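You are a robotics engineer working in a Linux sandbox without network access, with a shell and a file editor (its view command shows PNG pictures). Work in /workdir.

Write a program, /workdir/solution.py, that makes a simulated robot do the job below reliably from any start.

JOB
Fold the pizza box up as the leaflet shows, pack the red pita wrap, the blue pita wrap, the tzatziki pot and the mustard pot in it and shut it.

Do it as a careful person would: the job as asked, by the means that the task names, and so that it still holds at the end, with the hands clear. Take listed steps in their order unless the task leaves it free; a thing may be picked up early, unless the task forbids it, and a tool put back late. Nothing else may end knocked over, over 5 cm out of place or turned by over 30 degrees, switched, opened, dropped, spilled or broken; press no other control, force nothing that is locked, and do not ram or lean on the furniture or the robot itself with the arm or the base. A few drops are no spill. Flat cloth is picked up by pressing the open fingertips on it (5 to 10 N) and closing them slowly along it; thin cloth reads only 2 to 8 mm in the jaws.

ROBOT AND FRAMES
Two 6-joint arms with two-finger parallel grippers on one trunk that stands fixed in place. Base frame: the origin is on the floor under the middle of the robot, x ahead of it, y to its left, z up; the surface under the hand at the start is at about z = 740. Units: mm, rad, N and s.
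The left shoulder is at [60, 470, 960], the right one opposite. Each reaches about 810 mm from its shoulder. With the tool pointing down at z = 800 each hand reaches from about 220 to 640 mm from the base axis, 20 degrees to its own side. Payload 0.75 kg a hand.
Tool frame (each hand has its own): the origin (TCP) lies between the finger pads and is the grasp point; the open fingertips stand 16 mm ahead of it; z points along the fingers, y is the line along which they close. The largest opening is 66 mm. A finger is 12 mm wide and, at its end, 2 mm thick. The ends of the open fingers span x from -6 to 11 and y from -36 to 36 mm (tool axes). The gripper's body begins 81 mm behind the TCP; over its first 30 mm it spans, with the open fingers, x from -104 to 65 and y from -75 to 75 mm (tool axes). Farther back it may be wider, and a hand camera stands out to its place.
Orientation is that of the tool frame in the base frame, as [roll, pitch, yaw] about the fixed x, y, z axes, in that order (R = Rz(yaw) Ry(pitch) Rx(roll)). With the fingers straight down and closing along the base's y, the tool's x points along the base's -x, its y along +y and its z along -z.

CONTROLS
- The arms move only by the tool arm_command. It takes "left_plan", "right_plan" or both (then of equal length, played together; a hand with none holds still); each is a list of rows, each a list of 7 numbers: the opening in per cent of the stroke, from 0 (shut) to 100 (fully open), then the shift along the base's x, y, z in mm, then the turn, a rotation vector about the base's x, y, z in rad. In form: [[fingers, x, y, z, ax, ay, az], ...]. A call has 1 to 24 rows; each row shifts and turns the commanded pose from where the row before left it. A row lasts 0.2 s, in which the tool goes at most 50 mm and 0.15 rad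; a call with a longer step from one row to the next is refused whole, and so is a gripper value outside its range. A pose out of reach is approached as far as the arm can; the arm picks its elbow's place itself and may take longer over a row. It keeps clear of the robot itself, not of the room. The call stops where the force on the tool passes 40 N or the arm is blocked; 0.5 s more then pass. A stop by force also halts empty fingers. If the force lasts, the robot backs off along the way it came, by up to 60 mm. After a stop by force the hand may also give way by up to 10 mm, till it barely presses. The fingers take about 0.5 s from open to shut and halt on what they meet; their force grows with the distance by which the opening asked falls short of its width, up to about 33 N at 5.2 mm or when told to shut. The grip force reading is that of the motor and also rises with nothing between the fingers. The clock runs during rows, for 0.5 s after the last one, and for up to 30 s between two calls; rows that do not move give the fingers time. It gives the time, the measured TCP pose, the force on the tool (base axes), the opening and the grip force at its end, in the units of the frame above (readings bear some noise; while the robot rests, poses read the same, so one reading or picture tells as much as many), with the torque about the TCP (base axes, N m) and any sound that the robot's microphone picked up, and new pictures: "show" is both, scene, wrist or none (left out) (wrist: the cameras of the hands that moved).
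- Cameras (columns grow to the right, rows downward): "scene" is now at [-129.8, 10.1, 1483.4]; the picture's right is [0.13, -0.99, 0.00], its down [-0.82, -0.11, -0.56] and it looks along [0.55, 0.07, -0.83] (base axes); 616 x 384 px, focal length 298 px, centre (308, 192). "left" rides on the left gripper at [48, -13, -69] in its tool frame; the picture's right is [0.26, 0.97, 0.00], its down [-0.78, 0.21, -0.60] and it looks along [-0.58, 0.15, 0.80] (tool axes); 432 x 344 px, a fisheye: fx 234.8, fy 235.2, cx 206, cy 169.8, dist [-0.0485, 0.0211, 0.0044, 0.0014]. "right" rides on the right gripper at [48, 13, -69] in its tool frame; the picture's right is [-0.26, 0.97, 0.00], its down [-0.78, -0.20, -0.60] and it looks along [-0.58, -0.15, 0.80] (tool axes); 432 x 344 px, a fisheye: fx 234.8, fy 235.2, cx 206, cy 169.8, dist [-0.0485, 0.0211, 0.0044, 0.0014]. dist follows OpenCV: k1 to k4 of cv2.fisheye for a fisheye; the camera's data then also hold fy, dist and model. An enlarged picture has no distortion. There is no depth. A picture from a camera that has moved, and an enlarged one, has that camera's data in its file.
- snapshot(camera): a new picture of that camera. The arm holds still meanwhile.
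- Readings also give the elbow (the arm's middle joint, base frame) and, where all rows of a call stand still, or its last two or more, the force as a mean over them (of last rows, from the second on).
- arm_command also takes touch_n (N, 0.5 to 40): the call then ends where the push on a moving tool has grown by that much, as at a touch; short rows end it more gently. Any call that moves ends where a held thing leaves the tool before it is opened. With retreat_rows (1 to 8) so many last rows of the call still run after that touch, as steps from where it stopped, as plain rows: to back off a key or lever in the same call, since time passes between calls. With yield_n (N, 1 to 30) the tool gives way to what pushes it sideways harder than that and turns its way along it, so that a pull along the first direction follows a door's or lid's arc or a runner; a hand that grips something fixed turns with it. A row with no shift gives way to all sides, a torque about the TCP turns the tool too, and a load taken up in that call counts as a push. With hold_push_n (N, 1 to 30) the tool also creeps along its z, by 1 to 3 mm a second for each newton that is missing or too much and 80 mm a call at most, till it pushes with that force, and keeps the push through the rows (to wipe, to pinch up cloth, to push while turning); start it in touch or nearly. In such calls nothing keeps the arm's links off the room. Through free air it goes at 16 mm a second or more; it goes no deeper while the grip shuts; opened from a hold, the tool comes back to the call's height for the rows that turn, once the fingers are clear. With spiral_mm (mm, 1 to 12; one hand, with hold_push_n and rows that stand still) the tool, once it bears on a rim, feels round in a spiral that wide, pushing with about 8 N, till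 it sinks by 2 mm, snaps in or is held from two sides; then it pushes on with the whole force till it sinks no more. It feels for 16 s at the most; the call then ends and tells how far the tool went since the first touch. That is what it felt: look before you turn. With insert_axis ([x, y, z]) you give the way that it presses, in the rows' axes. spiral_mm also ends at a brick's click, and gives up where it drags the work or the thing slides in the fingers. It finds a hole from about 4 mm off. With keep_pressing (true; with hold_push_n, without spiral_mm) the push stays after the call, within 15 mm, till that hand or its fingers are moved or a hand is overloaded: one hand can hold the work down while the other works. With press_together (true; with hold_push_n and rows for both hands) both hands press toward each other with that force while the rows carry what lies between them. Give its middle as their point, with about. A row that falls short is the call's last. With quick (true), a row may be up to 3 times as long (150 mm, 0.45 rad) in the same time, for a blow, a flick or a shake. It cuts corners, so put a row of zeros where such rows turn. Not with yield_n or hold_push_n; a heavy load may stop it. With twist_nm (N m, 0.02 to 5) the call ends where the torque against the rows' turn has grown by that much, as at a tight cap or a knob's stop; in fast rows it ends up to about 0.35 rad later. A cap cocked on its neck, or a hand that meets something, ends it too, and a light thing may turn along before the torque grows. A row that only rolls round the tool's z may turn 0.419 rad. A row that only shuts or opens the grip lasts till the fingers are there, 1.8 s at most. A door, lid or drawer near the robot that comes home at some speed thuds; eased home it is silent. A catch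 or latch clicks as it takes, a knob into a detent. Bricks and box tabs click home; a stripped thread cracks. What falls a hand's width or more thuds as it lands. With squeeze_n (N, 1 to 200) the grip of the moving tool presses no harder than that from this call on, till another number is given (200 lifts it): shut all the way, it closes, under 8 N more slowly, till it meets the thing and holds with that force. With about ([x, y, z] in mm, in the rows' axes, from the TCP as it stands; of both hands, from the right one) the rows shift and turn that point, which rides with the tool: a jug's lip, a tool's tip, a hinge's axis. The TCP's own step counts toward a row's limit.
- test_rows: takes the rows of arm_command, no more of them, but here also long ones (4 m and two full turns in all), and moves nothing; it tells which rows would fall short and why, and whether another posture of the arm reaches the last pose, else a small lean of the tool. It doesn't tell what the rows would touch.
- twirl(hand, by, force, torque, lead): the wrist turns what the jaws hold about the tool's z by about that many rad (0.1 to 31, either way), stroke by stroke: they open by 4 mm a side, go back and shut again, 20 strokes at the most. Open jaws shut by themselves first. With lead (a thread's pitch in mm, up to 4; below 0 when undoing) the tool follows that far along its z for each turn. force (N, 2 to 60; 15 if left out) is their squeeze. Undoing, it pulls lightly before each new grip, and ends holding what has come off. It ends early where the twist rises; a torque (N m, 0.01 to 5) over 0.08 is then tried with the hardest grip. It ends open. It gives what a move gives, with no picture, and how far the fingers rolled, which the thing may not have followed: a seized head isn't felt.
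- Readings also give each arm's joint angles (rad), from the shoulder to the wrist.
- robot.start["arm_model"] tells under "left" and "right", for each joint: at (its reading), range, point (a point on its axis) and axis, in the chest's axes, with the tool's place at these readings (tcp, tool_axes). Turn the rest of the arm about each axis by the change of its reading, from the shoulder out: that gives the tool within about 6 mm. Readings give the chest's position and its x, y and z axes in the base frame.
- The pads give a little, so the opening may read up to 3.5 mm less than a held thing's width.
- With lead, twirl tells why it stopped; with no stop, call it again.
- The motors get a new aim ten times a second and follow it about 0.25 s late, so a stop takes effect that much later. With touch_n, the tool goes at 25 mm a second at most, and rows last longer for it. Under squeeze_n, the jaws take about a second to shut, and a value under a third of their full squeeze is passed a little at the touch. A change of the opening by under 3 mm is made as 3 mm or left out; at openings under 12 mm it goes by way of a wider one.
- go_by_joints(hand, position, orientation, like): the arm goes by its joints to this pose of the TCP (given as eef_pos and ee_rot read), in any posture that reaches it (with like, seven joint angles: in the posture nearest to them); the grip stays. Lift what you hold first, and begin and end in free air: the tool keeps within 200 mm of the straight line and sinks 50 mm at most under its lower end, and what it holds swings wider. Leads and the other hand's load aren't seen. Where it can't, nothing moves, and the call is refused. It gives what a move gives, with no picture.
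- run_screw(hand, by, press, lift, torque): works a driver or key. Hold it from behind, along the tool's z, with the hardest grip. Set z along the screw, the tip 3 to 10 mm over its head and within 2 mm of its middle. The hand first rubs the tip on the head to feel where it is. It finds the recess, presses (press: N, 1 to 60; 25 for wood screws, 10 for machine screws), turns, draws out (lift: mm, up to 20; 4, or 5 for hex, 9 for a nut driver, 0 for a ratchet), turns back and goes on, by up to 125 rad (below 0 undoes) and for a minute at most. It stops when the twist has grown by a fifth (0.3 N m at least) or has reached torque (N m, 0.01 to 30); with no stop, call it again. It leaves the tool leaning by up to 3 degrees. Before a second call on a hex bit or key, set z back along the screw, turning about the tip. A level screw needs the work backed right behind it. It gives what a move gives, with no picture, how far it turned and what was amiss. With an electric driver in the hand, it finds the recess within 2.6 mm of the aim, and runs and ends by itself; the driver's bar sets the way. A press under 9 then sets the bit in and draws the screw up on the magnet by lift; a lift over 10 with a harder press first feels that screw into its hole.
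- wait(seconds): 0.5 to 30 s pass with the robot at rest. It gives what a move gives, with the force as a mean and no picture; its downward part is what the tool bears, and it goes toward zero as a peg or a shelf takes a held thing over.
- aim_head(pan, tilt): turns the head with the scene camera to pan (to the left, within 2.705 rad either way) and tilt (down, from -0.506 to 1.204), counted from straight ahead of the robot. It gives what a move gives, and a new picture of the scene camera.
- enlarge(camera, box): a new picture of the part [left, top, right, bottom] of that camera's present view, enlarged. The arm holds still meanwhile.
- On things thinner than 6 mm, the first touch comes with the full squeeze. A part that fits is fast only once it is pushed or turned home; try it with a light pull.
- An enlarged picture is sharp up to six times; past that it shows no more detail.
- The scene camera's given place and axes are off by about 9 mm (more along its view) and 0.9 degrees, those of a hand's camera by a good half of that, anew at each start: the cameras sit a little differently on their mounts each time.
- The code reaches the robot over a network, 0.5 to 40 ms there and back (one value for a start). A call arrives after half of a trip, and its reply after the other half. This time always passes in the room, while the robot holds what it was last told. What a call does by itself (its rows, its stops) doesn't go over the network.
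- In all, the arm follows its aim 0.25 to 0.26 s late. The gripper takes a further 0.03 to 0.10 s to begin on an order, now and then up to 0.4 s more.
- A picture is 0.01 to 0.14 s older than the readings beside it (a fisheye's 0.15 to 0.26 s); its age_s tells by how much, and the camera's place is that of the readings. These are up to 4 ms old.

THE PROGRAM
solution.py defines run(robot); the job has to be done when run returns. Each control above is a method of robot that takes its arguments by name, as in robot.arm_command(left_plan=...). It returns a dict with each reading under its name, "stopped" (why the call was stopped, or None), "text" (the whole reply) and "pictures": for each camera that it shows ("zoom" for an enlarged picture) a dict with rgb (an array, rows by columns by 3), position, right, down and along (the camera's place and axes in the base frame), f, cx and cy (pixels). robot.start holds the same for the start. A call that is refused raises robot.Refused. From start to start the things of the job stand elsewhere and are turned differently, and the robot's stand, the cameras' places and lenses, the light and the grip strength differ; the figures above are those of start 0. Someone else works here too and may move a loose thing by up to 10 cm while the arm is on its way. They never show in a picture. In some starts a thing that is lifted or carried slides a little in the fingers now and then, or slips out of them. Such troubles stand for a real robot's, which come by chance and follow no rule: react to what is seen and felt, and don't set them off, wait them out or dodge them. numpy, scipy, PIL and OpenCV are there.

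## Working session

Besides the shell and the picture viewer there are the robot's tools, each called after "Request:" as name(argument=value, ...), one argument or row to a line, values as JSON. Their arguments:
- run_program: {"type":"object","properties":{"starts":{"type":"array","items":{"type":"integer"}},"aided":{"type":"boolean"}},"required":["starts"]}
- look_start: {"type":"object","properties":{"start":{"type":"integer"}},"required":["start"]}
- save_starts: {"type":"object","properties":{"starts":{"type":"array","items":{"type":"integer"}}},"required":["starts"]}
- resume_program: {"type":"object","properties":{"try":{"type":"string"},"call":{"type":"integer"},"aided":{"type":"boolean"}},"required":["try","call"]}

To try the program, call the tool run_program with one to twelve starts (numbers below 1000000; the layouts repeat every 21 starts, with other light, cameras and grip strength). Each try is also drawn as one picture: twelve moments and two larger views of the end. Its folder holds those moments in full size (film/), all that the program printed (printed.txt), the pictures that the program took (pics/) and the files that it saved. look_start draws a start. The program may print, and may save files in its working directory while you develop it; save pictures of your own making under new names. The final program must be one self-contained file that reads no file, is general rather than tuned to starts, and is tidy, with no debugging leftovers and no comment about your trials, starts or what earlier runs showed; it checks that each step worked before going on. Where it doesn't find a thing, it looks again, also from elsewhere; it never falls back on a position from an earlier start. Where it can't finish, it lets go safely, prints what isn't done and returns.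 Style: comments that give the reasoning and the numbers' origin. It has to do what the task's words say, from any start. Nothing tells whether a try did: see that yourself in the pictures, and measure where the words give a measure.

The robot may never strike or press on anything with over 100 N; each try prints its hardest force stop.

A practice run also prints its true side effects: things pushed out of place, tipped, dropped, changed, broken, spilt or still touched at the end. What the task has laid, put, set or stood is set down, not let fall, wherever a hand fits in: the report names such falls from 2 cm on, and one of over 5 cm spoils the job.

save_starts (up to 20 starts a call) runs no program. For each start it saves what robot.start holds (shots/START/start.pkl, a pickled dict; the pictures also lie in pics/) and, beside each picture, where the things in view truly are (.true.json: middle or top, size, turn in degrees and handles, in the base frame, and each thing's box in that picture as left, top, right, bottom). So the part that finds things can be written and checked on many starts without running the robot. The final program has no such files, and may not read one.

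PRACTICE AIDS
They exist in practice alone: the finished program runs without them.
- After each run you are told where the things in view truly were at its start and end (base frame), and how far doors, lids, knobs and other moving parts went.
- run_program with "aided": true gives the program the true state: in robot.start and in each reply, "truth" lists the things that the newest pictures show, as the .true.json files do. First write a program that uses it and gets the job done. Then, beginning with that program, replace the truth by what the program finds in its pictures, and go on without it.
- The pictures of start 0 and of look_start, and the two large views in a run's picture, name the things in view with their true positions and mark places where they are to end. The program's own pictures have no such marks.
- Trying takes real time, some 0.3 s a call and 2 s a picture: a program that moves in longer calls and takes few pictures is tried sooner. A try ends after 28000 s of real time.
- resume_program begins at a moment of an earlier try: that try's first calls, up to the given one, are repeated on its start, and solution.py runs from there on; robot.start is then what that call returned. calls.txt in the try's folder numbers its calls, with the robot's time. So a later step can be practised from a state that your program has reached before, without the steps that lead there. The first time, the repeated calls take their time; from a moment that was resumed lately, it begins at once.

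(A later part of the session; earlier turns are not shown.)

View /workdir/v/a.png

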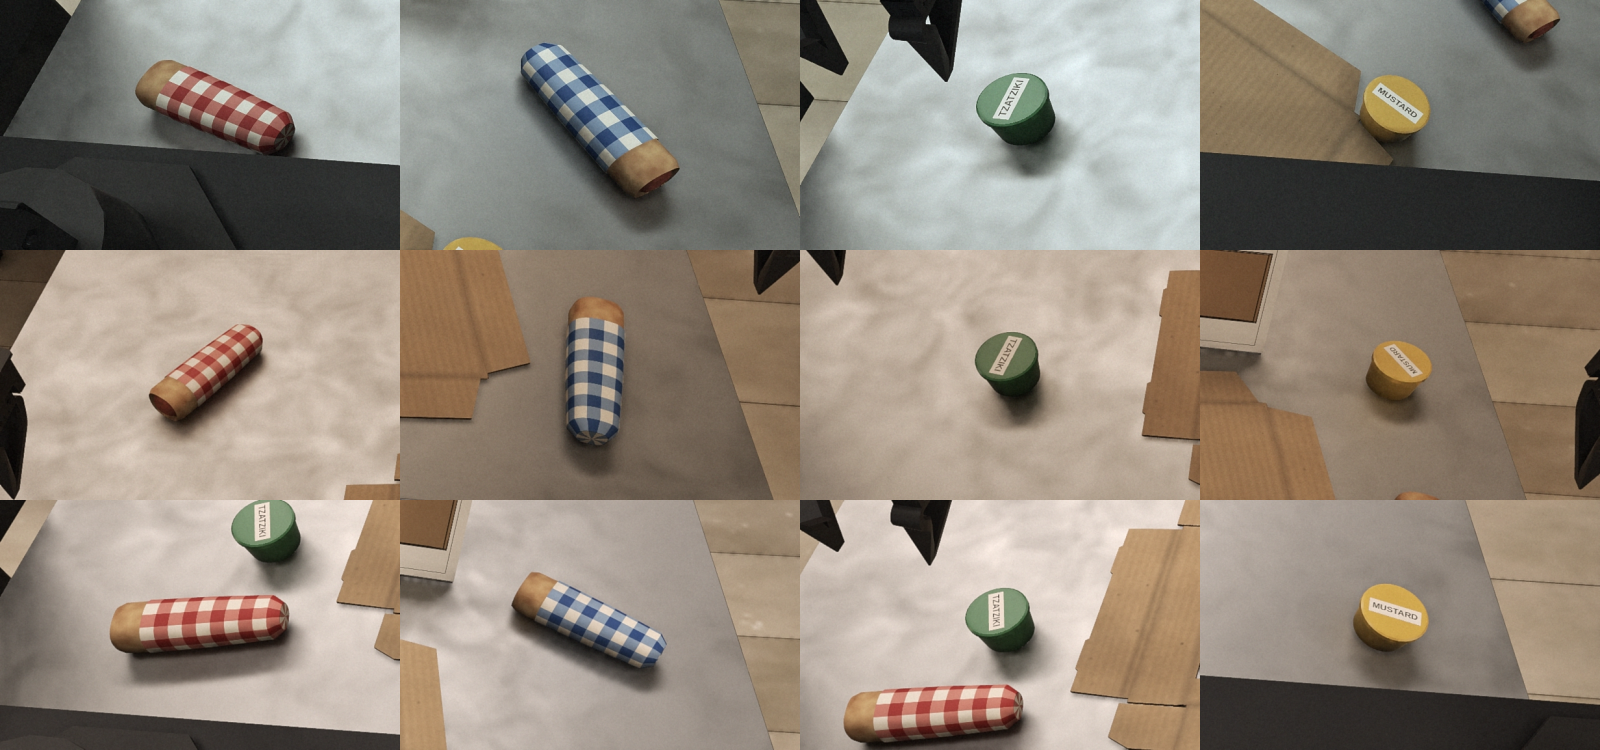

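```bash
cd /workdir && ls && ls src dev && wc -l src/*.py dev/*.py && cat dev/mk.sh && cat src/a_geometry.py
```

```text
__pycache__
dev
pics
runs
shots
solution.py
src
start0
v
dev:
an1.py
box.py
cal.pkl
cal1.py
carve.py
coll.py
core.py
e1.py
e10.py
e2.py
e3.py
e4.py
e5.py
e6.py
e7.py
e8.py
e9.py
err.py
f1.py
fit0.py
fr.py
fr2.py
fr3.py
id1.py
id2.py
id3.py
j.py
last.sh
lay.pkl
lay.py
lf.py
lib.py
mk.sh
mock.py
mont.py
montage.py
old_pry.py
rect.py
res.sh
stiff.py
t1.py
tp.py
vox.npz

src:
a_geometry.py
b_vision.py
c_arms.py
d_watch.py
x_collect.py
z_debug.py
   207 src/a_geometry.py
   246 src/b_vision.py
   172 src/c_arms.py
    98 src/d_watch.py
     8 src/x_collect.py
    25 src/z_debug.py
    12 dev/an1.py
    36 dev/box.py
    30 dev/cal1.py
    25 dev/carve.py
    36 dev/coll.py
   161 dev/core.py
    25 dev/e1.py
    34 dev/e10.py
    21 dev/e2.py
    31 dev/e3.py
    22 dev/e4.py
    18 dev/e5.py
    36 dev/e6.py
    53 dev/e7.py
    34 dev/e8.py
    34 dev/e9.py
    23 dev/err.py
   252 dev/f1.py
    83 dev/fit0.py
    19 dev/fr.py
    24 dev/fr2.py
    11 dev/fr3.py
    10 dev/id1.py
    35 dev/id2.py
    28 dev/id3.py
     5 dev/j.py
    26 dev/lay.py
    13 dev/lf.py
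    18 dev/lib.py
    26 dev/mock.py
    10 dev/mont.py
    12 dev/montage.py
    25 dev/old_pry.py
    19 dev/rect.py
    18 dev/stiff.py
    11 dev/t1.py
    11 dev/tp.py
  2043 total
#!/bin/bash
# development build: the source parts, the debug hooks and an optional tail
cd /workdir/src; cat [a-h]_*.py z_debug.py "$@" > ../solution.py; python3 -m py_compile ../solution.py
"""Fold a pizza box as its leaflet shows, pack two wraps and two pots in it and shut it.

Units are mm, N and s. Angles of creases and of the tool are in degrees, joint angles and
rotation vectors in rad.

The box frame has its origin on the table under the middle of the box's floor. Y points to
the front wall and X to the far side; the box is worked on with X along the robot's x.
"""
from collections import namedtuple

import cv2
import numpy as np
from scipy.ndimage import map_coordinates
from scipy.spatial.transform import Rotation


# ------------------------------------------------------------------------------ geometry

def vec(*values):
    return np.array(values[0] if len(values) == 1 else values, float)


rad, deg, norm = np.radians, np.degrees, np.linalg.norm
EX, EY, UP = np.eye(3)
TABLE = 740.0


def unit(v):
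    return vec(v) / norm(v)


def rot(v):
    """Matrix of a rotation vector."""
    return cv2.Rodrigues(vec(v))[0]


def rotvec(R):
    return Rotation.from_matrix(R).as_rotvec()


def turn(axis, degrees):
    return rot(axis * rad(degrees))


def axes(z, y):
    """Tool axes with the fingers along z, closing as nearly as possible along y."""
    z = unit(z)
    y = unit(y - z * (z @ y))
    return np.stack([np.cross(y, z), y, z], 1)


def tool(closing, lean=(1, 0), tilt=0):
    """Tool axes with the fingers pointing down and, by tilt, in the level direction lean."""
    z = unit([*lean, 0]) * np.sin(rad(tilt)) - UP * np.cos(rad(tilt))
    return axes(z, vec(*closing, 0))


def leaning(lean, tilt):
    """As tool, with the jaws closing across the lean and the hand's bulky side uppermost."""
    return tool((-lean[1], lean[0]), lean, tilt)


# ------------------------------------------------------------------------------ the arms

SIDE = {'left': 1, 'right': -1}
SHOULDER = {hand: vec(60, 470 * side, 960) for hand, side in SIDE.items()}
# Link lengths and joint ranges as robot.start["arm_model"] gives them.
UPPER_ARM, ELBOW_OFFSET, FOREARM, HAND = 300.0, 59.55, 300.0, 199.7
JOINT_MIN = vec(-3.054, -1.815, 0.035, -3.054, -1.832, -3.054)
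JOINT_MAX = vec(3.054, 1.221, 3.106, 3.054, 2.199, 3.054)
LINK_TO_TOOL = vec([0, 0, 1], [0, 1, 0], [-1, 0, 0])
STROKE = 66.0
TIP = vec(2, 0, 16)     # middle of the shut fingertips, in tool axes
# Corners of the gripper's body, of its camera bracket and of the wrist, in tool axes.
HAND_CORNERS = vec([(x, y, z) for x in (-30, 30) for y in (-75, 75) for z in (-66, -100)]
                   + [(x, y, z) for x in (-112, 65) for y in (-25, 25) for z in (-80, -135)]
                   + [(x, y, -230) for x in (-32, 32) for y in (-32, 32)] + [TIP])


def forward(hand, q, jacobian=False):
    """Position and axes of the TCP at the joint angles q, or the Jacobian there."""
    s = -SIDE[hand]
    waist = rot(UP * s * q[0])
    elbow = SHOULDER[hand] + waist @ rot(EY * q[1]) @ vec(ELBOW_OFFSET, 0, UPPER_ARM)
    forearm = waist @ rot(EY * (q[1] + q[2] - np.pi / 2))
    wrist = elbow + forearm[:, 0] * FOREARM
    bent = forearm @ rot(EX * s * q[3]) @ rot(EY * q[4])
    p = wrist + bent[:, 0] * HAND
    if not jacobian:
        return p, bent @ rot(EX * s * q[5]) @ LINK_TO_TOOL
    about = vec(s * UP, waist[:, 1], waist[:, 1], s * forearm[:, 0], bent[:, 1], s * bent[:, 0])
    at = vec(SHOULDER[hand], SHOULDER[hand], elbow, wrist, wrist, wrist)
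    return np.c_[np.cross(about, p - at), about].T


def inverse(hand, p, R):
    """Joint angles (elbow up) for a pose of the TCP, or None beyond the arm's length."""
    s = -SIDE[hand]
    w = p - R[:, 2] * HAND - SHOULDER[hand]
    yaw, r, d = np.arctan2(w[1], w[0]), np.hypot(w[0], w[1]), norm(w)
    upper = np.hypot(UPPER_ARM, ELBOW_OFFSET)
    if d > upper + FOREARM - 0.5:
        return None
    rise = np.arctan2(w[2], r) + np.arccos((upper ** 2 + d * d - FOREARM ** 2) / (2 * upper * d))
    shoulder = np.pi / 2 - rise - np.arctan2(ELBOW_OFFSET, UPPER_ARM)
    pitch = np.arctan2(upper * np.sin(rise) - w[2], r - upper * np.cos(rise))
    M = (rot(UP * yaw) @ rot(EY * pitch)).T @ R @ LINK_TO_TOOL.T
    return vec(s * yaw, shoulder, pitch + np.pi / 2 - shoulder, s * np.arctan2(M[1, 0], -M[2, 0]),
               np.arccos(np.clip(M[0, 0], -1, 1)), s * np.arctan2(M[0, 1], M[0, 2]))


def slack(hand, p, R):
    """How far, in about rad, a pose is from a joint's limit, a stretched arm or a straight wrist."""
    q = inverse(hand, p, R)
    if q is None:
        return -9.0
    stretch = (590 - norm(p - R[:, 2] * HAND - SHOULDER[hand])) / 150
    return min(stretch, (q - JOINT_MIN).min(), (JOINT_MAX - q).min(), q[4] - 0.2)


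def in_the_clear(p, R):
    """Whether the hand keeps off the robot's platform (up to x = 165, z = 830) and off the
    leaflet, which stands at the far right of the table and leans back from x = 640."""
    x, y, z = (HAND_CORNERS @ R.T + p).T
    platform = (x < 195) & (z < 880)
    leaflet = (y < 110) & (y > -400) & (z < 1030) & (x > 615 + 0.3 * (z - TABLE))
    return not (platform | leaflet).any()


def read_pose(reply, hand):
    """Pose of the TCP as the motors' readings give it."""
    return vec(reply[hand + '_eef_pos']), Rotation.from_euler('xyz', reply[hand + '_ee_rot']).as_matrix()


# ------------------------------------------------------------------------------ the blank

CARD = 3.2      # thickness
Panel = namedtuple('Panel', 'parent hinge out corners')


def blank_panels():
    """The blank's panels as measured flat: each with the panel it hangs on, a point of that
    crease, the direction from the crease to its free edge, and its corners."""
    def both(half):
        return half + [(-x, y) for x, y in half[::-1]]

    panels = {
        'floor': (None, (0, 0), (0, 1), both([(101.5, 106.5), (101.5, -106.5)])),
        'front wall': ('floor', (0, 106.5), (0, 1), both([(103, 155.7), (103, 106.5)])),
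        'wall top': ('front wall', (0, 155.7), (0, 1), both([(99.6, 162.4), (99.8, 155.7)])),
        'inner wall': ('wall top', (0, 162.4), (0, 1),
                       both([(40, 211), (41, 214), (73, 214), (74, 211), (96.5, 211), (99.6, 162.4)])),
        'back wall': ('floor', (0, -106.5), (0, -1), both([(103, -106.5), (103, -155.6)])),
        'lid': ('back wall', (0, -155.6), (0, -1), both([(98.3, -155.6), (98.3, -359.5)])),
        'lid flap': ('lid', (0, -358.6), (0, -1), both([(91.8, -358.6), (80.5, -400.5)]))}
    for side, s in (('far', 1), ('near', -1)):
        def mirror(corners):
            return [(s * x, y) for x, y in corners][::s]

        wall = side + ' side'
        panels[wall] = ('floor', (s * 101.5, 0), (s, 0),
                        mirror([(151.2, 104), (151.2, -104), (101.5, -104), (101.5, 104)]))
        panels[side + ' front ear'] = (wall, (s * 127, 103.3), (0, 1), mirror(
            [(105, 164.5), (140.5, 164.5), (149.7, 144), (149.7, 103.3), (104.7, 103.3)]))
        panels[side + ' back ear'] = (wall, (s * 127, -103.3), (0, -1), mirror(
            [(149.7, -103.3), (149.7, -141), (140.5, -161), (104.5, -161), (104.7, -103.3)]))
        panels[side + ' wing'] = ('lid', (s * 97, -270), (s, 0), mirror(
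            [(97, -162.5), (108, -167), (119, -178), (129, -193), (136.7, -208), (136.7, -337.5), (97, -352.5)]))
    return {name: Panel(parent, vec(*hinge, CARD / 2), vec(*out, 0), vec(corners))
            for name, (parent, hinge, out, corners) in panels.items()}


PANELS = blank_panels()
CREASES = [name for name in PANELS if name != 'floor']


def placed(name, angles):
    """Rotation and shift that take a panel from the flat blank to its place in the box frame.
    The angle "tipped" turns the whole box backwards about the back wall's crease."""
    panel = PANELS[name]
    if panel.parent is None:
        R, hinge = turn(EX, angles.get('tipped', 0)), PANELS['back wall'].hinge
        return R, hinge - R @ hinge
    R0, t0 = placed(panel.parent, angles)
    angle = angles.get(name, 0) + (angles.get('tipped', 0) if name == 'back wall' else 0)
    R = turn(vec(panel.out[1], -panel.out[0], 0), angle)
    return R0 @ R, R0 @ (panel.hinge - R @ panel.hinge) + t0


def box_frame(state):
    """Axes and origin of the box frame in the base frame."""
    return turn(UP, state['yaw']), vec(state['x'], state['y'], TABLE)


def rim(corners, step=4):
    """Points along a clockwise polygon, its direction at each, and which are clear of a corner."""
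    points, along, plain = [], [], []
    for a, b in zip(corners, np.roll(corners, -1, 0)):
        n = int(norm(b - a) / step) + 1
        points += [a + (b - a) * k / n for k in range(n)]
        along += [unit(b - a)] * n
        plain += [k > 0 for k in range(n)]
    flat = np.zeros(len(points))
    return np.c_[points, flat], np.c_[along, flat], np.array(plain)


RIMS = {name: rim(panel.corners) for name, panel in PANELS.items()}
```

```bash
cd /workdir && cat src/b_vision.py
```

```text
# ------------------------------------------------------------------------------ seeing
#
# All that is estimated lives in one dictionary, the state: the box's x, y and yaw, the angle
# of each crease, the error of each camera's mount and the offset of each joint's reading.

MOUNT = {camera: [(camera, 'mount', i) for i in range(6)] for camera in ('scene', *SIDE)}
OFFSET = {hand: [(hand, 'joint', i) for i in range(6)] for hand in SIDE}
CARD_COLOUR = vec(0.77, 0.64, 0.49)     # of the card, with the white table as 1


def values(state, keys):
    return vec([state.get(key, 0.0) for key in keys])


def sample(image, uv):
    return map_coordinates(image, [uv[..., 1], uv[..., 0]], order=1, mode='nearest')


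class Picture:
    """A picture with its camera's model."""

    def __init__(self, camera, data, reply=None):
        self.camera, self.data = camera, data
        self.position = vec(data['position'])
        self.axes = vec(data['right'], data['down'], data['along']).T
        self.size = vec(data['rgb'].shape[1::-1])
        if camera in SIDE:
            p, R = read_pose(reply, camera)
            self.joints = inverse(camera, p, R)
            self.position, self.axes = R.T @ (self.position - p), R.T @ self.axes

    def pose(self, state):
        """Place and axes of the camera, corrected by the state."""
        p, R = self.position, self.axes
        if self.camera in SIDE:
            tcp, hand = forward(self.camera, self.joints + values(state, OFFSET[self.camera]))
            p, R = tcp + hand @ p, hand @ R
        error = values(state, MOUNT[self.camera])
        return p + R @ error[:3], R @ rot(error[3:])

    def project(self, points, pose):
        c, d = self.data, (points - pose[0]) @ pose[1]
        if c.get('model') == 'fisheye':
            r = np.hypot(d[..., 0], d[..., 1]) + 1e-9
            angle = np.minimum(np.arctan2(r, d[..., 2]), 1.7)
            scale = angle * np.polyval([*c['dist'][::-1], 1], angle ** 2) / r
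        else:
            scale = 1 / d[..., 2]
        return d[..., :2] * scale[..., None] * (c['f'], c.get('fy', c['f'])) + (c['cx'], c['cy'])

    def shows(self, uv, margin=4):
        return ((uv > margin) & (uv < self.size - 1 - margin)).all(-1)

    def colours_at(self, points, state):
        uv = self.project(points, self.pose(state))
        u, v = uv[self.shows(uv)].astype(int).T
        return self.data['rgb'][v, u].astype(float)

    def balance(self, white):
        """Work out what the fits go by, given this camera's colour of the table."""
        self.rgb = cv2.GaussianBlur(self.data['rgb'] / white, (0, 0), 0.7).astype(np.float32)
        r, g, b = np.moveaxis(self.rgb, 2, 0)
        light = self.rgb.mean(2)
        # Red less blue blurs linearly, so it places edges; its share of the light is the same
        # in the shade, so it tells card from table.
        self.brown = (r - b) / (CARD_COLOUR[0] - CARD_COLOUR[2])
        share = (r - b) / (r + b + 0.03)
        self.card = np.clip((share - 0.11) / 0.08, 0, 1)
        # The robot is black: nothing can be said of what lies behind it.
        black = (light < 0.13) | ((light < 0.27) & (share < 0.15))
        black = cv2.morphologyEx(black.astype(np.uint8), cv2.MORPH_OPEN, np.ones((4, 4)))
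        self.hidden = cv2.dilate(black, np.ones((7, 7))).astype(np.float32)
        # The flutes make a cut edge look dashed, also in front of other card.
        log = np.log(light + 0.05)
        self.dashes = cv2.GaussianBlur(np.abs(log - cv2.medianBlur(log, 5)), (0, 0), 1)
        return self


def panel_frames(state, names=PANELS):
    R0, t0 = box_frame(state)
    return {name: (R0 @ R, R0 @ t + t0) for name in names for R, t in [placed(name, state)]}


def faces(state, eye):
    """For each panel, the rim of the face that is turned to the eye: flat, and in the base frame."""
    found = {}
    for name, (R, t) in panel_frames(state).items():
        flat = RIMS[name][0] + UP * CARD * ((eye - t) @ R[:, 2] > CARD / 2)
        found[name] = flat, flat @ R.T + t, R
    return found


def filled(polygons, size):
    mask = np.zeros((int(size[1]), int(size[0])), np.uint8)
    for polygon in polygons:
        cv2.fillPoly(mask, [np.round(np.clip(polygon, -2000, 3000) * 16).astype(np.int32)], 1, shift=4)
    return mask


def silhouette(picture, state):
    pose = picture.pose(state)
    return filled([picture.project(face[1], pose) for face in faces(state, pose[0]).values()], picture.size)


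def match_edges(picture, state, reach):
    """Look across the box's expected outline, up to reach pixels, for the edge of the card.
    Gives (panel, flat points, pixels found, their normals) per panel, and the number sought."""
    pose = picture.pose(state)
    mask = silhouette(picture, state).astype(np.float32)
    steps = np.arange(-reach - 2, reach + 2.1, 0.5)
    matches, sought = [], 0
    for name, (flat, points, R) in faces(state, pose[0]).items():
        uv = picture.project(points, pose)
        along = picture.project(points + RIMS[name][1] @ R.T, pose) - uv
        normal = np.c_[along[:, 1], -along[:, 0]] / (norm(along, axis=1)[:, None] + 1e-9)
        normal *= np.sign((pose[0] - points[0]) @ R[:, 2])
        keep = RIMS[name][2] & picture.shows(uv) & (sample(picture.hidden, uv) == 0)
        keep &= (sample(mask, uv + 2.5 * normal) == 0) & (sample(mask, uv + 5 * normal) == 0)
        if not keep.any():
            continue
        flat, uv, normal = flat[keep], uv[keep], normal[keep]
        line = uv[:, None] + steps[:, None] * normal[:, None]
        brown = sample(picture.brown, line)
        drop = np.zeros_like(brown)
        drop[:, 3:-3] = brown[:, :-6] - brown[:, 6:]
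        drop[(sample(picture.hidden, line) > 0) | (sample(picture.card, line + 3 * normal[:, None]) > 0.7)] = 0
        best = np.clip((drop * (1 - 0.4 * (steps / reach) ** 2)).argmax(1), 1, len(steps) - 2)
        a, b, c = (drop[np.arange(len(best)), best + k] for k in (-1, 0, 1))
        offset = steps[best] + 0.5 * np.clip(0.5 * (a - c) / (a - 2 * b + c - 1e-9), -1, 1)
        good = (b > 0.15) & (a > 0) & (c > 0)
        matches.append((name, flat[good], (uv + offset[:, None] * normal)[good], normal[good]))
        sought += len(uv)
    return matches, sought


def misfit(picture, matches, state, frames):
    """How many pixels each matched point of the outline lies off the edge found for it."""
    if not matches:
        return np.zeros(0)
    points = np.vstack([flat @ frames[name][0].T + frames[name][1] for name, flat, _, _ in matches])
    found, normal = (np.vstack([match[k] for match in matches]) for k in (2, 3))
    return ((picture.project(points, picture.pose(state)) - found) * normal).sum(1)


def fit(pictures, state, spread, reaches):
    """Adjust the entries of the state that spread names, each within about that much, till the
    box's outline lies on its edges in the pictures. The search narrows through reaches.
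    Gives the new state and, per picture, the share of the outline in view that fits."""
    keys, sigma = list(spread), vec(list(spread.values()))
    start, x = values(state, keys), np.zeros(len(spread))

    def at(x):
        return {**state, **dict(zip(keys, start + sigma * x))}

    def misfits(x):
        trial = at(x)
        frames = panel_frames(trial)
        return [misfit(picture, matches, trial, frames) for picture, (matches, _) in zip(pictures, matched)]

    for reach in reaches:
        matched = [match_edges(picture, at(x), reach) for picture in pictures]
        r = np.concatenate(misfits(x))
        J = np.stack([np.concatenate(misfits(x + 1e-3 * e)) - r for e in np.eye(len(x))], 1) / 1e-3
        noise, step = max(0.5, reach / 5), np.zeros(len(x))
        for _ in range(6):
            # Cauchy weights drop false matches; about six neighbours share one error.
            weight = 1 / (noise ** 2 + (r + J @ step) ** 2) / 6
            step = -np.linalg.solve(J.T @ (J * weight[:, None]) + np.eye(len(x)), J.T @ (weight * r) + x)
        x += step
    return at(x), [(np.abs(r) < 1.5).sum() / max(sought, 20) for r, (_, sought) in zip(misfits(x), matched)]


def crease_angle(picture, state, name, candidates):
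    """Of the candidate angles for a crease, the one that best explains the picture."""
    evidence = (2 * picture.card - 1) * (1 - picture.hidden)
    dashes = np.minimum(picture.dashes, 0.12) * (1 - picture.hidden)
    pose, panel = picture.pose(state), PANELS.get(name)

    def score(angle):
        trial = {**state, name: angle}
        total = (evidence * silhouette(picture, trial)).sum()
        if panel:
            R, t = panel_frames(trial, [name])[name]
            cut = RIMS[name][0][(RIMS[name][0] - panel.hinge) @ panel.out > 8] + UP * CARD / 2
            total += DASH_WEIGHT * sample(dashes, picture.project(cut @ R.T + t, pose)).sum()
        return total

    return float(max(candidates, key=score))


DASH_WEIGHT = 150

# The table's top as a map of MAP_STEP mm a cell, rows along x and columns along y.
MAP_CORNER, MAP_STEP, MAP_SIZE = vec(90, -660), 3.0, (460, 240)


def table_map(picture, image, state, height=0):
    y, x = np.meshgrid(*(np.arange(n) for n in MAP_SIZE))
    cells = np.dstack([MAP_CORNER + MAP_STEP * np.dstack([x, y]), np.full(x.shape, TABLE + height)])
    uv = picture.project(cells, picture.pose(state)).astype(np.float32)
    return cv2.remap(image, uv[..., 0], uv[..., 1], cv2.INTER_LINEAR)


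def search_box(picture, state, yaws):
    """Find the box, folded as the state says, anywhere on the table: card within its outline
    and none in a band around it."""
    evidence = table_map(picture, (2 * picture.card - 1) * (1 - picture.hidden), state)
    evidence = cv2.copyMakeBorder(evidence, *[160] * 4, cv2.BORDER_CONSTANT)
    eye, best = picture.pose(state)[0], (-np.inf,)
    for yaw in yaws:
        trial = {**state, 'yaw': yaw}
        shadows = [eye + (p - eye) * ((TABLE - eye[2]) / (p[:, 2:] - eye[2])) for _, p, _ in faces(trial, eye).values()]
        shape = filled([(p[:, 1::-1] - (state['y'], state['x'])) / MAP_STEP + 160 for p in shadows], (321, 321))
        template = 2.0 * shape - cv2.dilate(shape, np.ones((15, 15)))
        _, score, _, cell = cv2.minMaxLoc(cv2.matchTemplate(evidence, template.astype(np.float32), cv2.TM_CCORR))
        best = max(best, (score, *(MAP_CORNER + MAP_STEP * vec(cell[::-1])), yaw))
    return {**state, **dict(zip(('x', 'y', 'yaw'), best[1:]))}


def table_white(picture, state):
    """The colour of the white table, which fills most of its place in the picture."""
    grid = vec([(x, y, TABLE) for x in range(260, 640, 10) for y in range(-450, 560, 10)])
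    colours = picture.colours_at(grid, state)
    blue = colours[:, 2]
    return np.median(colours[blue > np.percentile(blue, 65)], 0)


def hand_white(pictures, state):
    """A hand camera's colour of the table, from that of the card, which fills most of its view."""
    R, origin = box_frame(state)
    grid = vec([(x, y, CARD) for x in range(-90, 91, 10) for y in range(-330, 170, 10)]) @ R.T + origin
    colours = np.vstack([picture.colours_at(grid, state) for picture in pictures])
    return np.median(colours[colours[:, 0] > np.percentile(colours[:, 0], 45)], 0) / CARD_COLOUR


def calibrate(scene, views, state):
    """Fit the mounts of all cameras and the offsets of all joints to pictures of the flat blank.
    The spreads are the errors that the robot's description gives."""
    spread = {'x': 20, 'y': 20, 'yaw': 2}
    spread.update(zip(MOUNT['scene'], [8] * 3 + [rad(0.8)] * 3))
    for hand in SIDE:
        spread.update(zip(MOUNT[hand], [4] * 3 + [rad(0.4)] * 3))
        spread.update(zip(OFFSET[hand], rad(vec(0.8, 0.8, 0.8, 2.5, 2, 2))))
    return fit(scene + views, state, spread, (45, 45, 35, 25, 16, 10, 6, 4, 3, 3))
```

```bash
cd /workdir && cat src/c_arms.py src/d_watch.py src/z_debug.py src/x_collect.py dev/lib.py
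```

```text
# ------------------------------------------------------------------------------ moving

class Setback(Exception):
    """A step went wrong in a way that another attempt may mend."""


class Stuck(Exception):
    """The job cannot be finished."""


# Where a hand is truly to be, its opening, and the force with which it is to push (a vector
# in the base frame). None keeps what was asked before.
Aim = namedtuple('Aim', 'p R gap push', defaults=(None,) * 4)
NO_PUSH = np.zeros(3)

# The joints as measured by loading them: stiffness in N m/rad, sag under the arm's own weight
# in rad per metre of lever, and the dead band of their friction.
STIFFNESS = vec(190, 230, 200, 75, 200, 20)
SAG = rad(vec(0, 3.1, 0.8, 1.9, 4.5, 0))
DEAD_BAND = rad(vec(0.15, 0.42, 0.35, 0.2, 0.28, 0.1))
SHOULDER_DEAD_BAND = rad(1.475)     # more of it per metre of lever


class Arms:
    """Takes the hands to true poses. The rows of arm_command are relative to a command that the
    soft joints never quite reach, so that command is kept track of here and is set ahead of
    the aim by the sag, the friction and the give under the force wanted."""

    def __init__(self, robot, state):
        self.robot, self.state, self.reply = robot, state, robot.start
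        self.clicks = 0
        self.aim, self.command, self.play = {}, {}, {}
        for hand in SIDE:
            self.aim[hand] = Aim(gap=min(self.gap(hand), STROKE))
            self.start_over(hand)
            self.command[hand] = self.command_for(hand, inverse(hand, *self.pose(hand)), NO_PUSH)

    def call(self, control, **arguments):
        try:
            reply = getattr(self.robot, control)(**arguments)
        except self.robot.Refused as refusal:
            raise Setback(f'{control} was refused: {refusal}')
        if 'left_eef_pos' in reply:
            self.reply = reply
        self.clicks += str(reply.get('heard')).count('click')
        record(self, control, arguments, reply)  #D
        return reply

    def wait(self, seconds):
        self.call('wait', seconds=seconds)

    def gap(self, hand):
        return self.reply[hand + '_finger_gap']

    def pose(self, hand):
        """True pose of the TCP."""
        return forward(hand, inverse(hand, *read_pose(self.reply, hand)) + values(self.state, OFFSET[hand]))

    def lag(self, hand):
        return self.aim[hand].p - self.pose(hand)[0]

    def start_over(self, hand):
        """After a stop, the robot's command is where the hand stands."""
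        self.aim[hand] = Aim(*self.pose(hand), self.aim[hand].gap, NO_PUSH)
        self.command[hand], self.play[hand] = read_pose(self.reply, hand), np.zeros(6)

    def trim(self, hand):
        """Put what a hand in free air is off its aim down to the command; the next row mends it."""
        (p, R), aim, (command_p, command_R) = self.pose(hand), self.aim[hand], self.command[hand]
        self.command[hand] = command_p + p - aim.p, R @ aim.R.T @ command_R

    def command_for(self, hand, q, push):
        J, R = forward(hand, q, jacobian=True), forward(hand, q)[1]
        # The weight is taken to act 110 mm behind the TCP.
        lever = -(J[2] - 110 * np.cross(J[3:].T, R[:, 2])[:, 2]) / 1000
        band = DEAD_BAND + SHOULDER_DEAD_BAND * lever[1] * np.eye(6)[1]
        give = J[:3].T @ push / 1000 / STIFFNESS
        return forward(hand, q + give - SAG * lever + band * self.play[hand] - values(self.state, OFFSET[hand]))

    def rows_to(self, hand, goal, count):
        """Rows that take a hand in a straight line from its aim to the goal."""
        start, rows = self.aim[hand], []
        swing, q = rotvec(goal.R @ start.R.T), inverse(hand, start.p, start.R)
        for k in np.arange(1, count + 1) / count:
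            before, q = q, inverse(hand, start.p + k * (goal.p - start.p), rot(k * swing) @ start.R)
            if q is None or before is None or (q < JOINT_MIN).any() or (q > JOINT_MAX).any() or norm(q - before) > 1.5:
                raise Setback(f'the {hand} hand cannot reach {goal.p.round()}')
            push = start.push + k * (goal.push - start.push)
            # A joint sticks on the side it last came from; under load it creeps off it.
            self.play[hand] = np.clip((q - before) / rad(0.04) if push.any()
                                      else self.play[hand] + (q - before) / rad(0.1), -1, 1)
            (p0, R0), (p1, R1) = self.command[hand], self.command_for(hand, q, push)
            self.command[hand] = p1, R1
            rows.append(np.r_[100 * goal.gap / STROKE, p1 - p0, rotvec(R1 @ R0.T)])
        self.aim[hand] = goal
        return rows

    def plan(self, paths, step, swing):
        """Rows for each hand along its path of aims, at most step mm and swing rad a row."""
        rows = {hand: [] for hand in paths}
        for i in range(max(map(len, paths.values()))):
            goals, count = {}, 1
            for hand, path in paths.items():
                now = self.aim[hand]
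                goal = Aim(*(old if new is None else new for old, new in zip(now, path[min(i, len(path) - 1)])))
                goals[hand] = goal._replace(gap=np.clip(goal.gap, 0, STROKE))
                needed = max(norm(goal.p - now.p) / step, norm(rotvec(goal.R @ now.R.T)) / swing,
                             norm(goal.push - now.push) / 6)
                count = max(count, int(np.ceil(needed - 1e-6)))
            for hand in paths:
                rows[hand] += self.rows_to(hand, goals[hand], count)
        # The corrections may have lengthened a row beyond the limit of 50 mm and 0.15 rad.
        parts = np.max([[1 + int(max(norm(row[1:4]) / 49, norm(row[4:]) / 0.148)) for row in rows[hand]]
                        for hand in rows], 0)
        return {hand: [np.r_[row[0], row[1:] / n].tolist() for row, n in zip(rows[hand], parts) for _ in range(n)]
                for hand in rows}

    def move(self, paths, step=25, swing=0.1, **options):
        """Move one hand or both, each through its list of aims."""
        before = dict(self.aim), dict(self.command), dict(self.play)
        try:
            rows = self.plan(paths, step, swing)
        except Setback:
            self.aim, self.command, self.play = before
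            raise
        for first in range(0, max(map(len, rows.values())), 24):
            plans = {hand + '_plan': rows[hand][first:first + 24] for hand in rows}
            reply = self.call('arm_command', **plans, **options)
            trouble = reply['stopped'] or ('out of reach' in reply['text'] and 'a pose was out of reach')
            if trouble:
                for hand in SIDE if 'force on the tool' in trouble else paths:
                    self.start_over(hand)
                raise Setback(trouble)

    def go(self, hand, *aims, **options):
        self.move({hand: list(aims)}, **options)

    def lift(self, hand, by):
        self.go(hand, Aim(push=NO_PUSH), Aim(self.aim[hand].p + UP * by), step=12)

    def cross(self, goals, height):
        """Rise to the height over the table and swing, joint by joint, to above the goals."""
        paths = {}
        for hand, goal in goals.items():
            now = self.aim[hand]
            a, b = (vec(*p[:2], max(p[2], TABLE + height)) for p in (now.p, goal.p))
            qa, qb = inverse(hand, a, now.R), inverse(hand, b, goal.R)
            if qa is None or qb is None:
                raise Setback(f'the {hand} hand cannot pass that high')
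            count = 1 + int(max(np.abs(qb - qa).max() / 0.12, norm(b - a) / 35))
            paths[hand] = [Aim(a, push=NO_PUSH)]
            for k in np.arange(1, count + 1) / count:
                p, R = forward(hand, qa + k * (qb - qa))
                paths[hand].append(Aim(vec(*p[:2], max(p[2], min(a[2], b[2]))), R, goal.gap))
        self.move(paths, step=42, swing=0.14)

    def descend(self, goals):
        """Come straight down to the goals, mending the error twice on the way."""
        self.move({hand: [Aim(goal.p + UP * dz, goal.R, goal.gap) for dz in (30, 26, 20, 15)]
                   for hand, goal in goals.items()}, step=42, swing=0.14)
        for hand in goals:
            self.trim(hand)
        self.move({hand: [goal._replace(push=NO_PUSH)] for hand, goal in goals.items()}, step=4)
        note(self, 'landed', *[(h, self.lag(h)) for h in goals if norm(self.lag(h)) > 2.5], quiet=True)  #D
        for hand in goals:
            self.trim(hand)

    def park(self, *hands, height=130):
        """Put hands where they hide nothing on the table from the scene camera."""
        self.cross({hand: Aim(vec(330, 470 * SIDE[hand], 950), tool((0, 1))) for hand in hands}, height)


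# ------------------------------------------------------------------------------ watching

class Watch:
    """Keeps the state up to date with the cameras."""

    def __init__(self, arms):
        self.arms, self.state = arms, arms.state
        self.loose = {}     # for each crease that may have moved, by about how much
        self.scene = self.white = None

    def aim_head(self, pan, tilt):
        self.scene = Picture('scene', self.arms.call('aim_head', pan=pan, tilt=tilt)['pictures']['scene'])
        self.white = table_white(self.scene, self.state)

    def enlarged(self, points, margin):
        """A picture of the part of the scene that holds the points, with a margin in mm."""
        around = vec(points)[:, None] + margin * vec([1, 1, 0], [1, -1, 0], [-1, 1, 0], [-1, -1, 0])
        uv = self.scene.project(around.reshape(-1, 3), self.scene.pose(self.state))
        size = self.scene.size
        half = size / 2 * np.clip((np.ptp(uv, axis=0) / size).max(), 1 / 6, 1)     # sharp up to six times
        middle = np.clip((uv.min(0) + uv.max(0)) / 2, half, size - half)
        reply = self.arms.call('enlarge', camera='scene', box=[int(v) for v in (*(middle - half), *(middle + half))])
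        return Picture('scene', reply['pictures']['zoom']).balance(self.white)

    def table(self):
        return self.enlarged([(x, y, TABLE) for x in (200, 760) for y in (-560, 660)], 0)

    def box_picture(self):
        return self.enlarged(np.vstack([face[1] for face in faces(self.state, UP).values()]), 35)

    def follow(self, picture, creases=()):
        """Fit the box to a picture, after reading off the creases named, each from its candidate
        angles. Keeps the result, and says so, only if most of the outline fits."""
        spread = {'x': 8, 'y': 8, 'yaw': 2, **self.loose}
        state, (share,) = fit([picture], self.state, spread, (16, 10, 6, 4, 3, 3))
        if creases:
            for name in 2 * list(creases):
                state[name] = crease_angle(picture, state, name, creases[name])
            state, (share,) = fit([picture], state, spread, (10, 6, 4, 3, 3))
        if share > 0.55:
            self.state.update(state)
        report(self, share, creases)  #D
        return share > 0.55

    def look(self, creases=(), yaws=range(-40, 41, 4)):
        """Bring the box's place up to date. If it is not where it was, search the whole table."""
        if not self.follow(self.box_picture(), creases):
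            self.state.update(search_box(self.table(), self.state, [self.state['yaw'] + yaw for yaw in yaws]))
            if not self.follow(self.box_picture(), creases):
                raise Setback('the box is not to be seen as expected')

    def survey_poses(self, hand, count=14):
        """Poses over the hand's part of the table, leaning and rolled every way so that each
        joint's offset shows, from which its camera sees much of the blank's outline."""
        start = self.arms.robot.start
        camera = Picture(hand, start['pictures'][hand], start)
        outline = np.vstack([points for name, (_, points, _) in faces(self.state, UP).items()
                             if name.endswith(('side', 'ear', 'wing', 'flap', 'inner wall'))])
        draw, poses = np.random.default_rng(0).uniform, []
        for roll in np.linspace(-110, 110, count):
            best = (0,)
            for _ in range(60):
                p = vec(draw(290, 540), draw(-20, 330) if hand == 'left' else draw(-300, 60), TABLE + draw(90, 190))
                out = unit((p - SHOULDER[hand]) * (1, 1, 0))
                across = np.cross(UP, out)
                R = axes(out * draw(-0.1, 0.8) + across * draw(-0.5, 0.5) - UP, across) @ turn(UP, roll)
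                if min(slack(hand, p + UP * dz, R) for dz in (0, 40)) > 0.1 and in_the_clear(p, R):
                    camera.joints = inverse(hand, p, R)
                    uv = camera.project(outline, camera.pose({}))
                    # The fingers hide most of the picture's lower half.
                    best = max(best, (draw(0.6, 1) * (camera.shows(uv, 15) & (uv[:, 1] < 200)).sum(), p, R),
                               key=lambda entry: entry[0])
            if best[0]:
                poses.append(Aim(*best[1:], STROKE))
        return poses

    def survey(self):
        """Calibrate cameras and arms on the flat blank. It has to lie still meanwhile."""
        arms, scene, views = self.arms, [self.box_picture()], []
        for hand in SIDE:
            pictures = []
            for pose in self.survey_poses(hand):
                arms.cross({hand: pose}, 130)
                arms.go(hand, pose, Aim(), Aim())
                pictures.append(Picture(hand, arms.call('snapshot', camera=hand)['pictures'][hand], arms.reply))
            arms.park(hand)
            white = hand_white(pictures, self.state)
            views += [picture.balance(white) for picture in pictures]
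        scene.append(self.box_picture())
        state, shares = calibrate(scene, views, self.state)
        note(arms, 'survey', vec(shares).round(1), *[deg(values(state, OFFSET[h])) for h in SIDE])  #D
        if min(shares[:2]) < 0.6 or np.percentile(shares[2:], 25) < 0.5:
            raise Setback('the pictures of the blank do not agree')
        self.state.update(state)
        for hand in SIDE:
            arms.aim[hand] = Aim(*arms.pose(hand), *arms.aim[hand][2:])


import pickle as _pickle
np.set_printoptions(precision=1, suppress=True, linewidth=200)
_LOG, _TRUTH = [], {}
def _short(n): return ''.join(w[0] for w in n.split()[:-1]).upper() + n.split()[-1]
def _out(*a):
    with open('out.txt', 'a') as f: f.write(' '.join(f'{x:.1f}' if isinstance(x, float) else str(x) for x in a) + '\n')
def record(arms, control, arguments, reply):
    slim = {k: v for k, v in reply.items() if k != 'text'}
    _LOG.append(dict(name=control, kw=arguments, r=slim, t=arms.reply['time_s'], aim={h: tuple(a) for h, a in arms.aim.items()}, state=dict(arms.state)))
    for x in reply.get('truth') or []:
        n = x['name'].replace('pizza box ', '').replace('left', 'far').replace('right', 'near').replace('lid wing', 'wing')
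        _TRUTH[n] = dict(x, i=len(_LOG))
    if reply.get('heard'): note(arms, 'HEARD', reply['heard'])
    if reply.get('stopped'): note(arms, 'STOP', reply['stopped'][:150])
def note(arms, *a, quiet=False):
    if not (quiet and len(a) == 1): _out(f"#{len(_LOG)} {arms.reply['time_s']:.0f}s", *a)
def report(watch, share, creases):
    s = watch.state; b = _TRUTH.get('pizza box'); fresh = {n: x for n, x in _TRUTH.items() if x['i'] == len(_LOG)}
    e = vec(s['x'] - b['centre'][0], s['y'] - b['centre'][1], s['yaw'] - b['yaw'] % 360 + 180) if 'pizza box' in fresh and b['tilt'] < 5 else ''
    t = lambda n: f"/{fresh[n]['now']:.0f}" if n in fresh else ''
    note(watch.arms, ' look' + '!' * bool(creases), vec(s['x'], s['y'], s['yaw']), f'q={share:.2f}', e,
         *[f"{_short(n)}={s.get(n, 0):.0f}{t(n)}" for n in CREASES + ['tipped'] if n in creases or (n in fresh and abs(fresh[n]['now'] - s.get(n, 0) - s.get('tipped', 0) * (n == 'back wall')) > 9)])
def dump(): _pickle.dump(_LOG, open('log.pkl', 'wb'))
def run(robot):
    arms = Arms(robot, dict(x=410, y=100, yaw=0)); w = Watch(arms)
    try:
        arms.park(*SIDE, height=240); w.aim_head(0.08, 0.95)
        w.state.update(search_box(w.table(), w.state, range(-180, 180, 4))); w.look(); w.survey(); w.look(); w.table()
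        for s in (1, -1): w.enlarged([(x, y * s, TABLE) for x in (220, 740) for y in (200, 620)], 0)
        for n in ('red pita wrap', 'blue pita wrap', 'tzatziki pot', 'mustard pot'): w.enlarged([_TRUTH[n]['centre']], 110)
    finally: dump()
import pickle,json,glob,sys,time,os
for _f in ('a_geometry','b_vision'): exec(open(f'/workdir/src/{_f}.py').read())
np.set_printoptions(precision=2,suppress=True,linewidth=200)
def overlay(pic,st,col=(0,0,255)):
    im=pic.data['rgb'].copy(); pose=pic.pose(st)
    for n,(f,p,R) in faces(st,pose[0]).items():
        cv2.polylines(im,[np.round(np.clip(pic.project(p,pose),-2000,3000)*16).astype(np.int32)],True,col,1,cv2.LINE_AA,4)
    return im
def montage(ims,cols,f='/workdir/v/a.png'):
    from PIL import Image
    ims=[np.dstack([i]*3) if i.ndim==2 else i for i in ims]; ims=[i if i.dtype==np.uint8 else (np.clip(i,0,1)*255).astype('u1') for i in ims]
    w=max(i.shape[1] for i in ims); h=max(i.shape[0] for i in ims); M=np.zeros((h*((len(ims)+cols-1)//cols),w*cols,3),'u1')
    for i,im in enumerate(ims): M[h*(i//cols):h*(i//cols)+im.shape[0],w*(i%cols):w*(i%cols)+im.shape[1]]=im
    Image.fromarray(M).save(f)
LAY=pickle.load(open('/workdir/dev/lay.pkl','rb'))
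def tname(n):
    return n.replace('pizza box ','').replace('left','far').replace('right','near').replace('lid wing','wing')
def short(n): return ''.join(w[0] for w in n.split()[:-1]).upper()+n.split()[-1]
```

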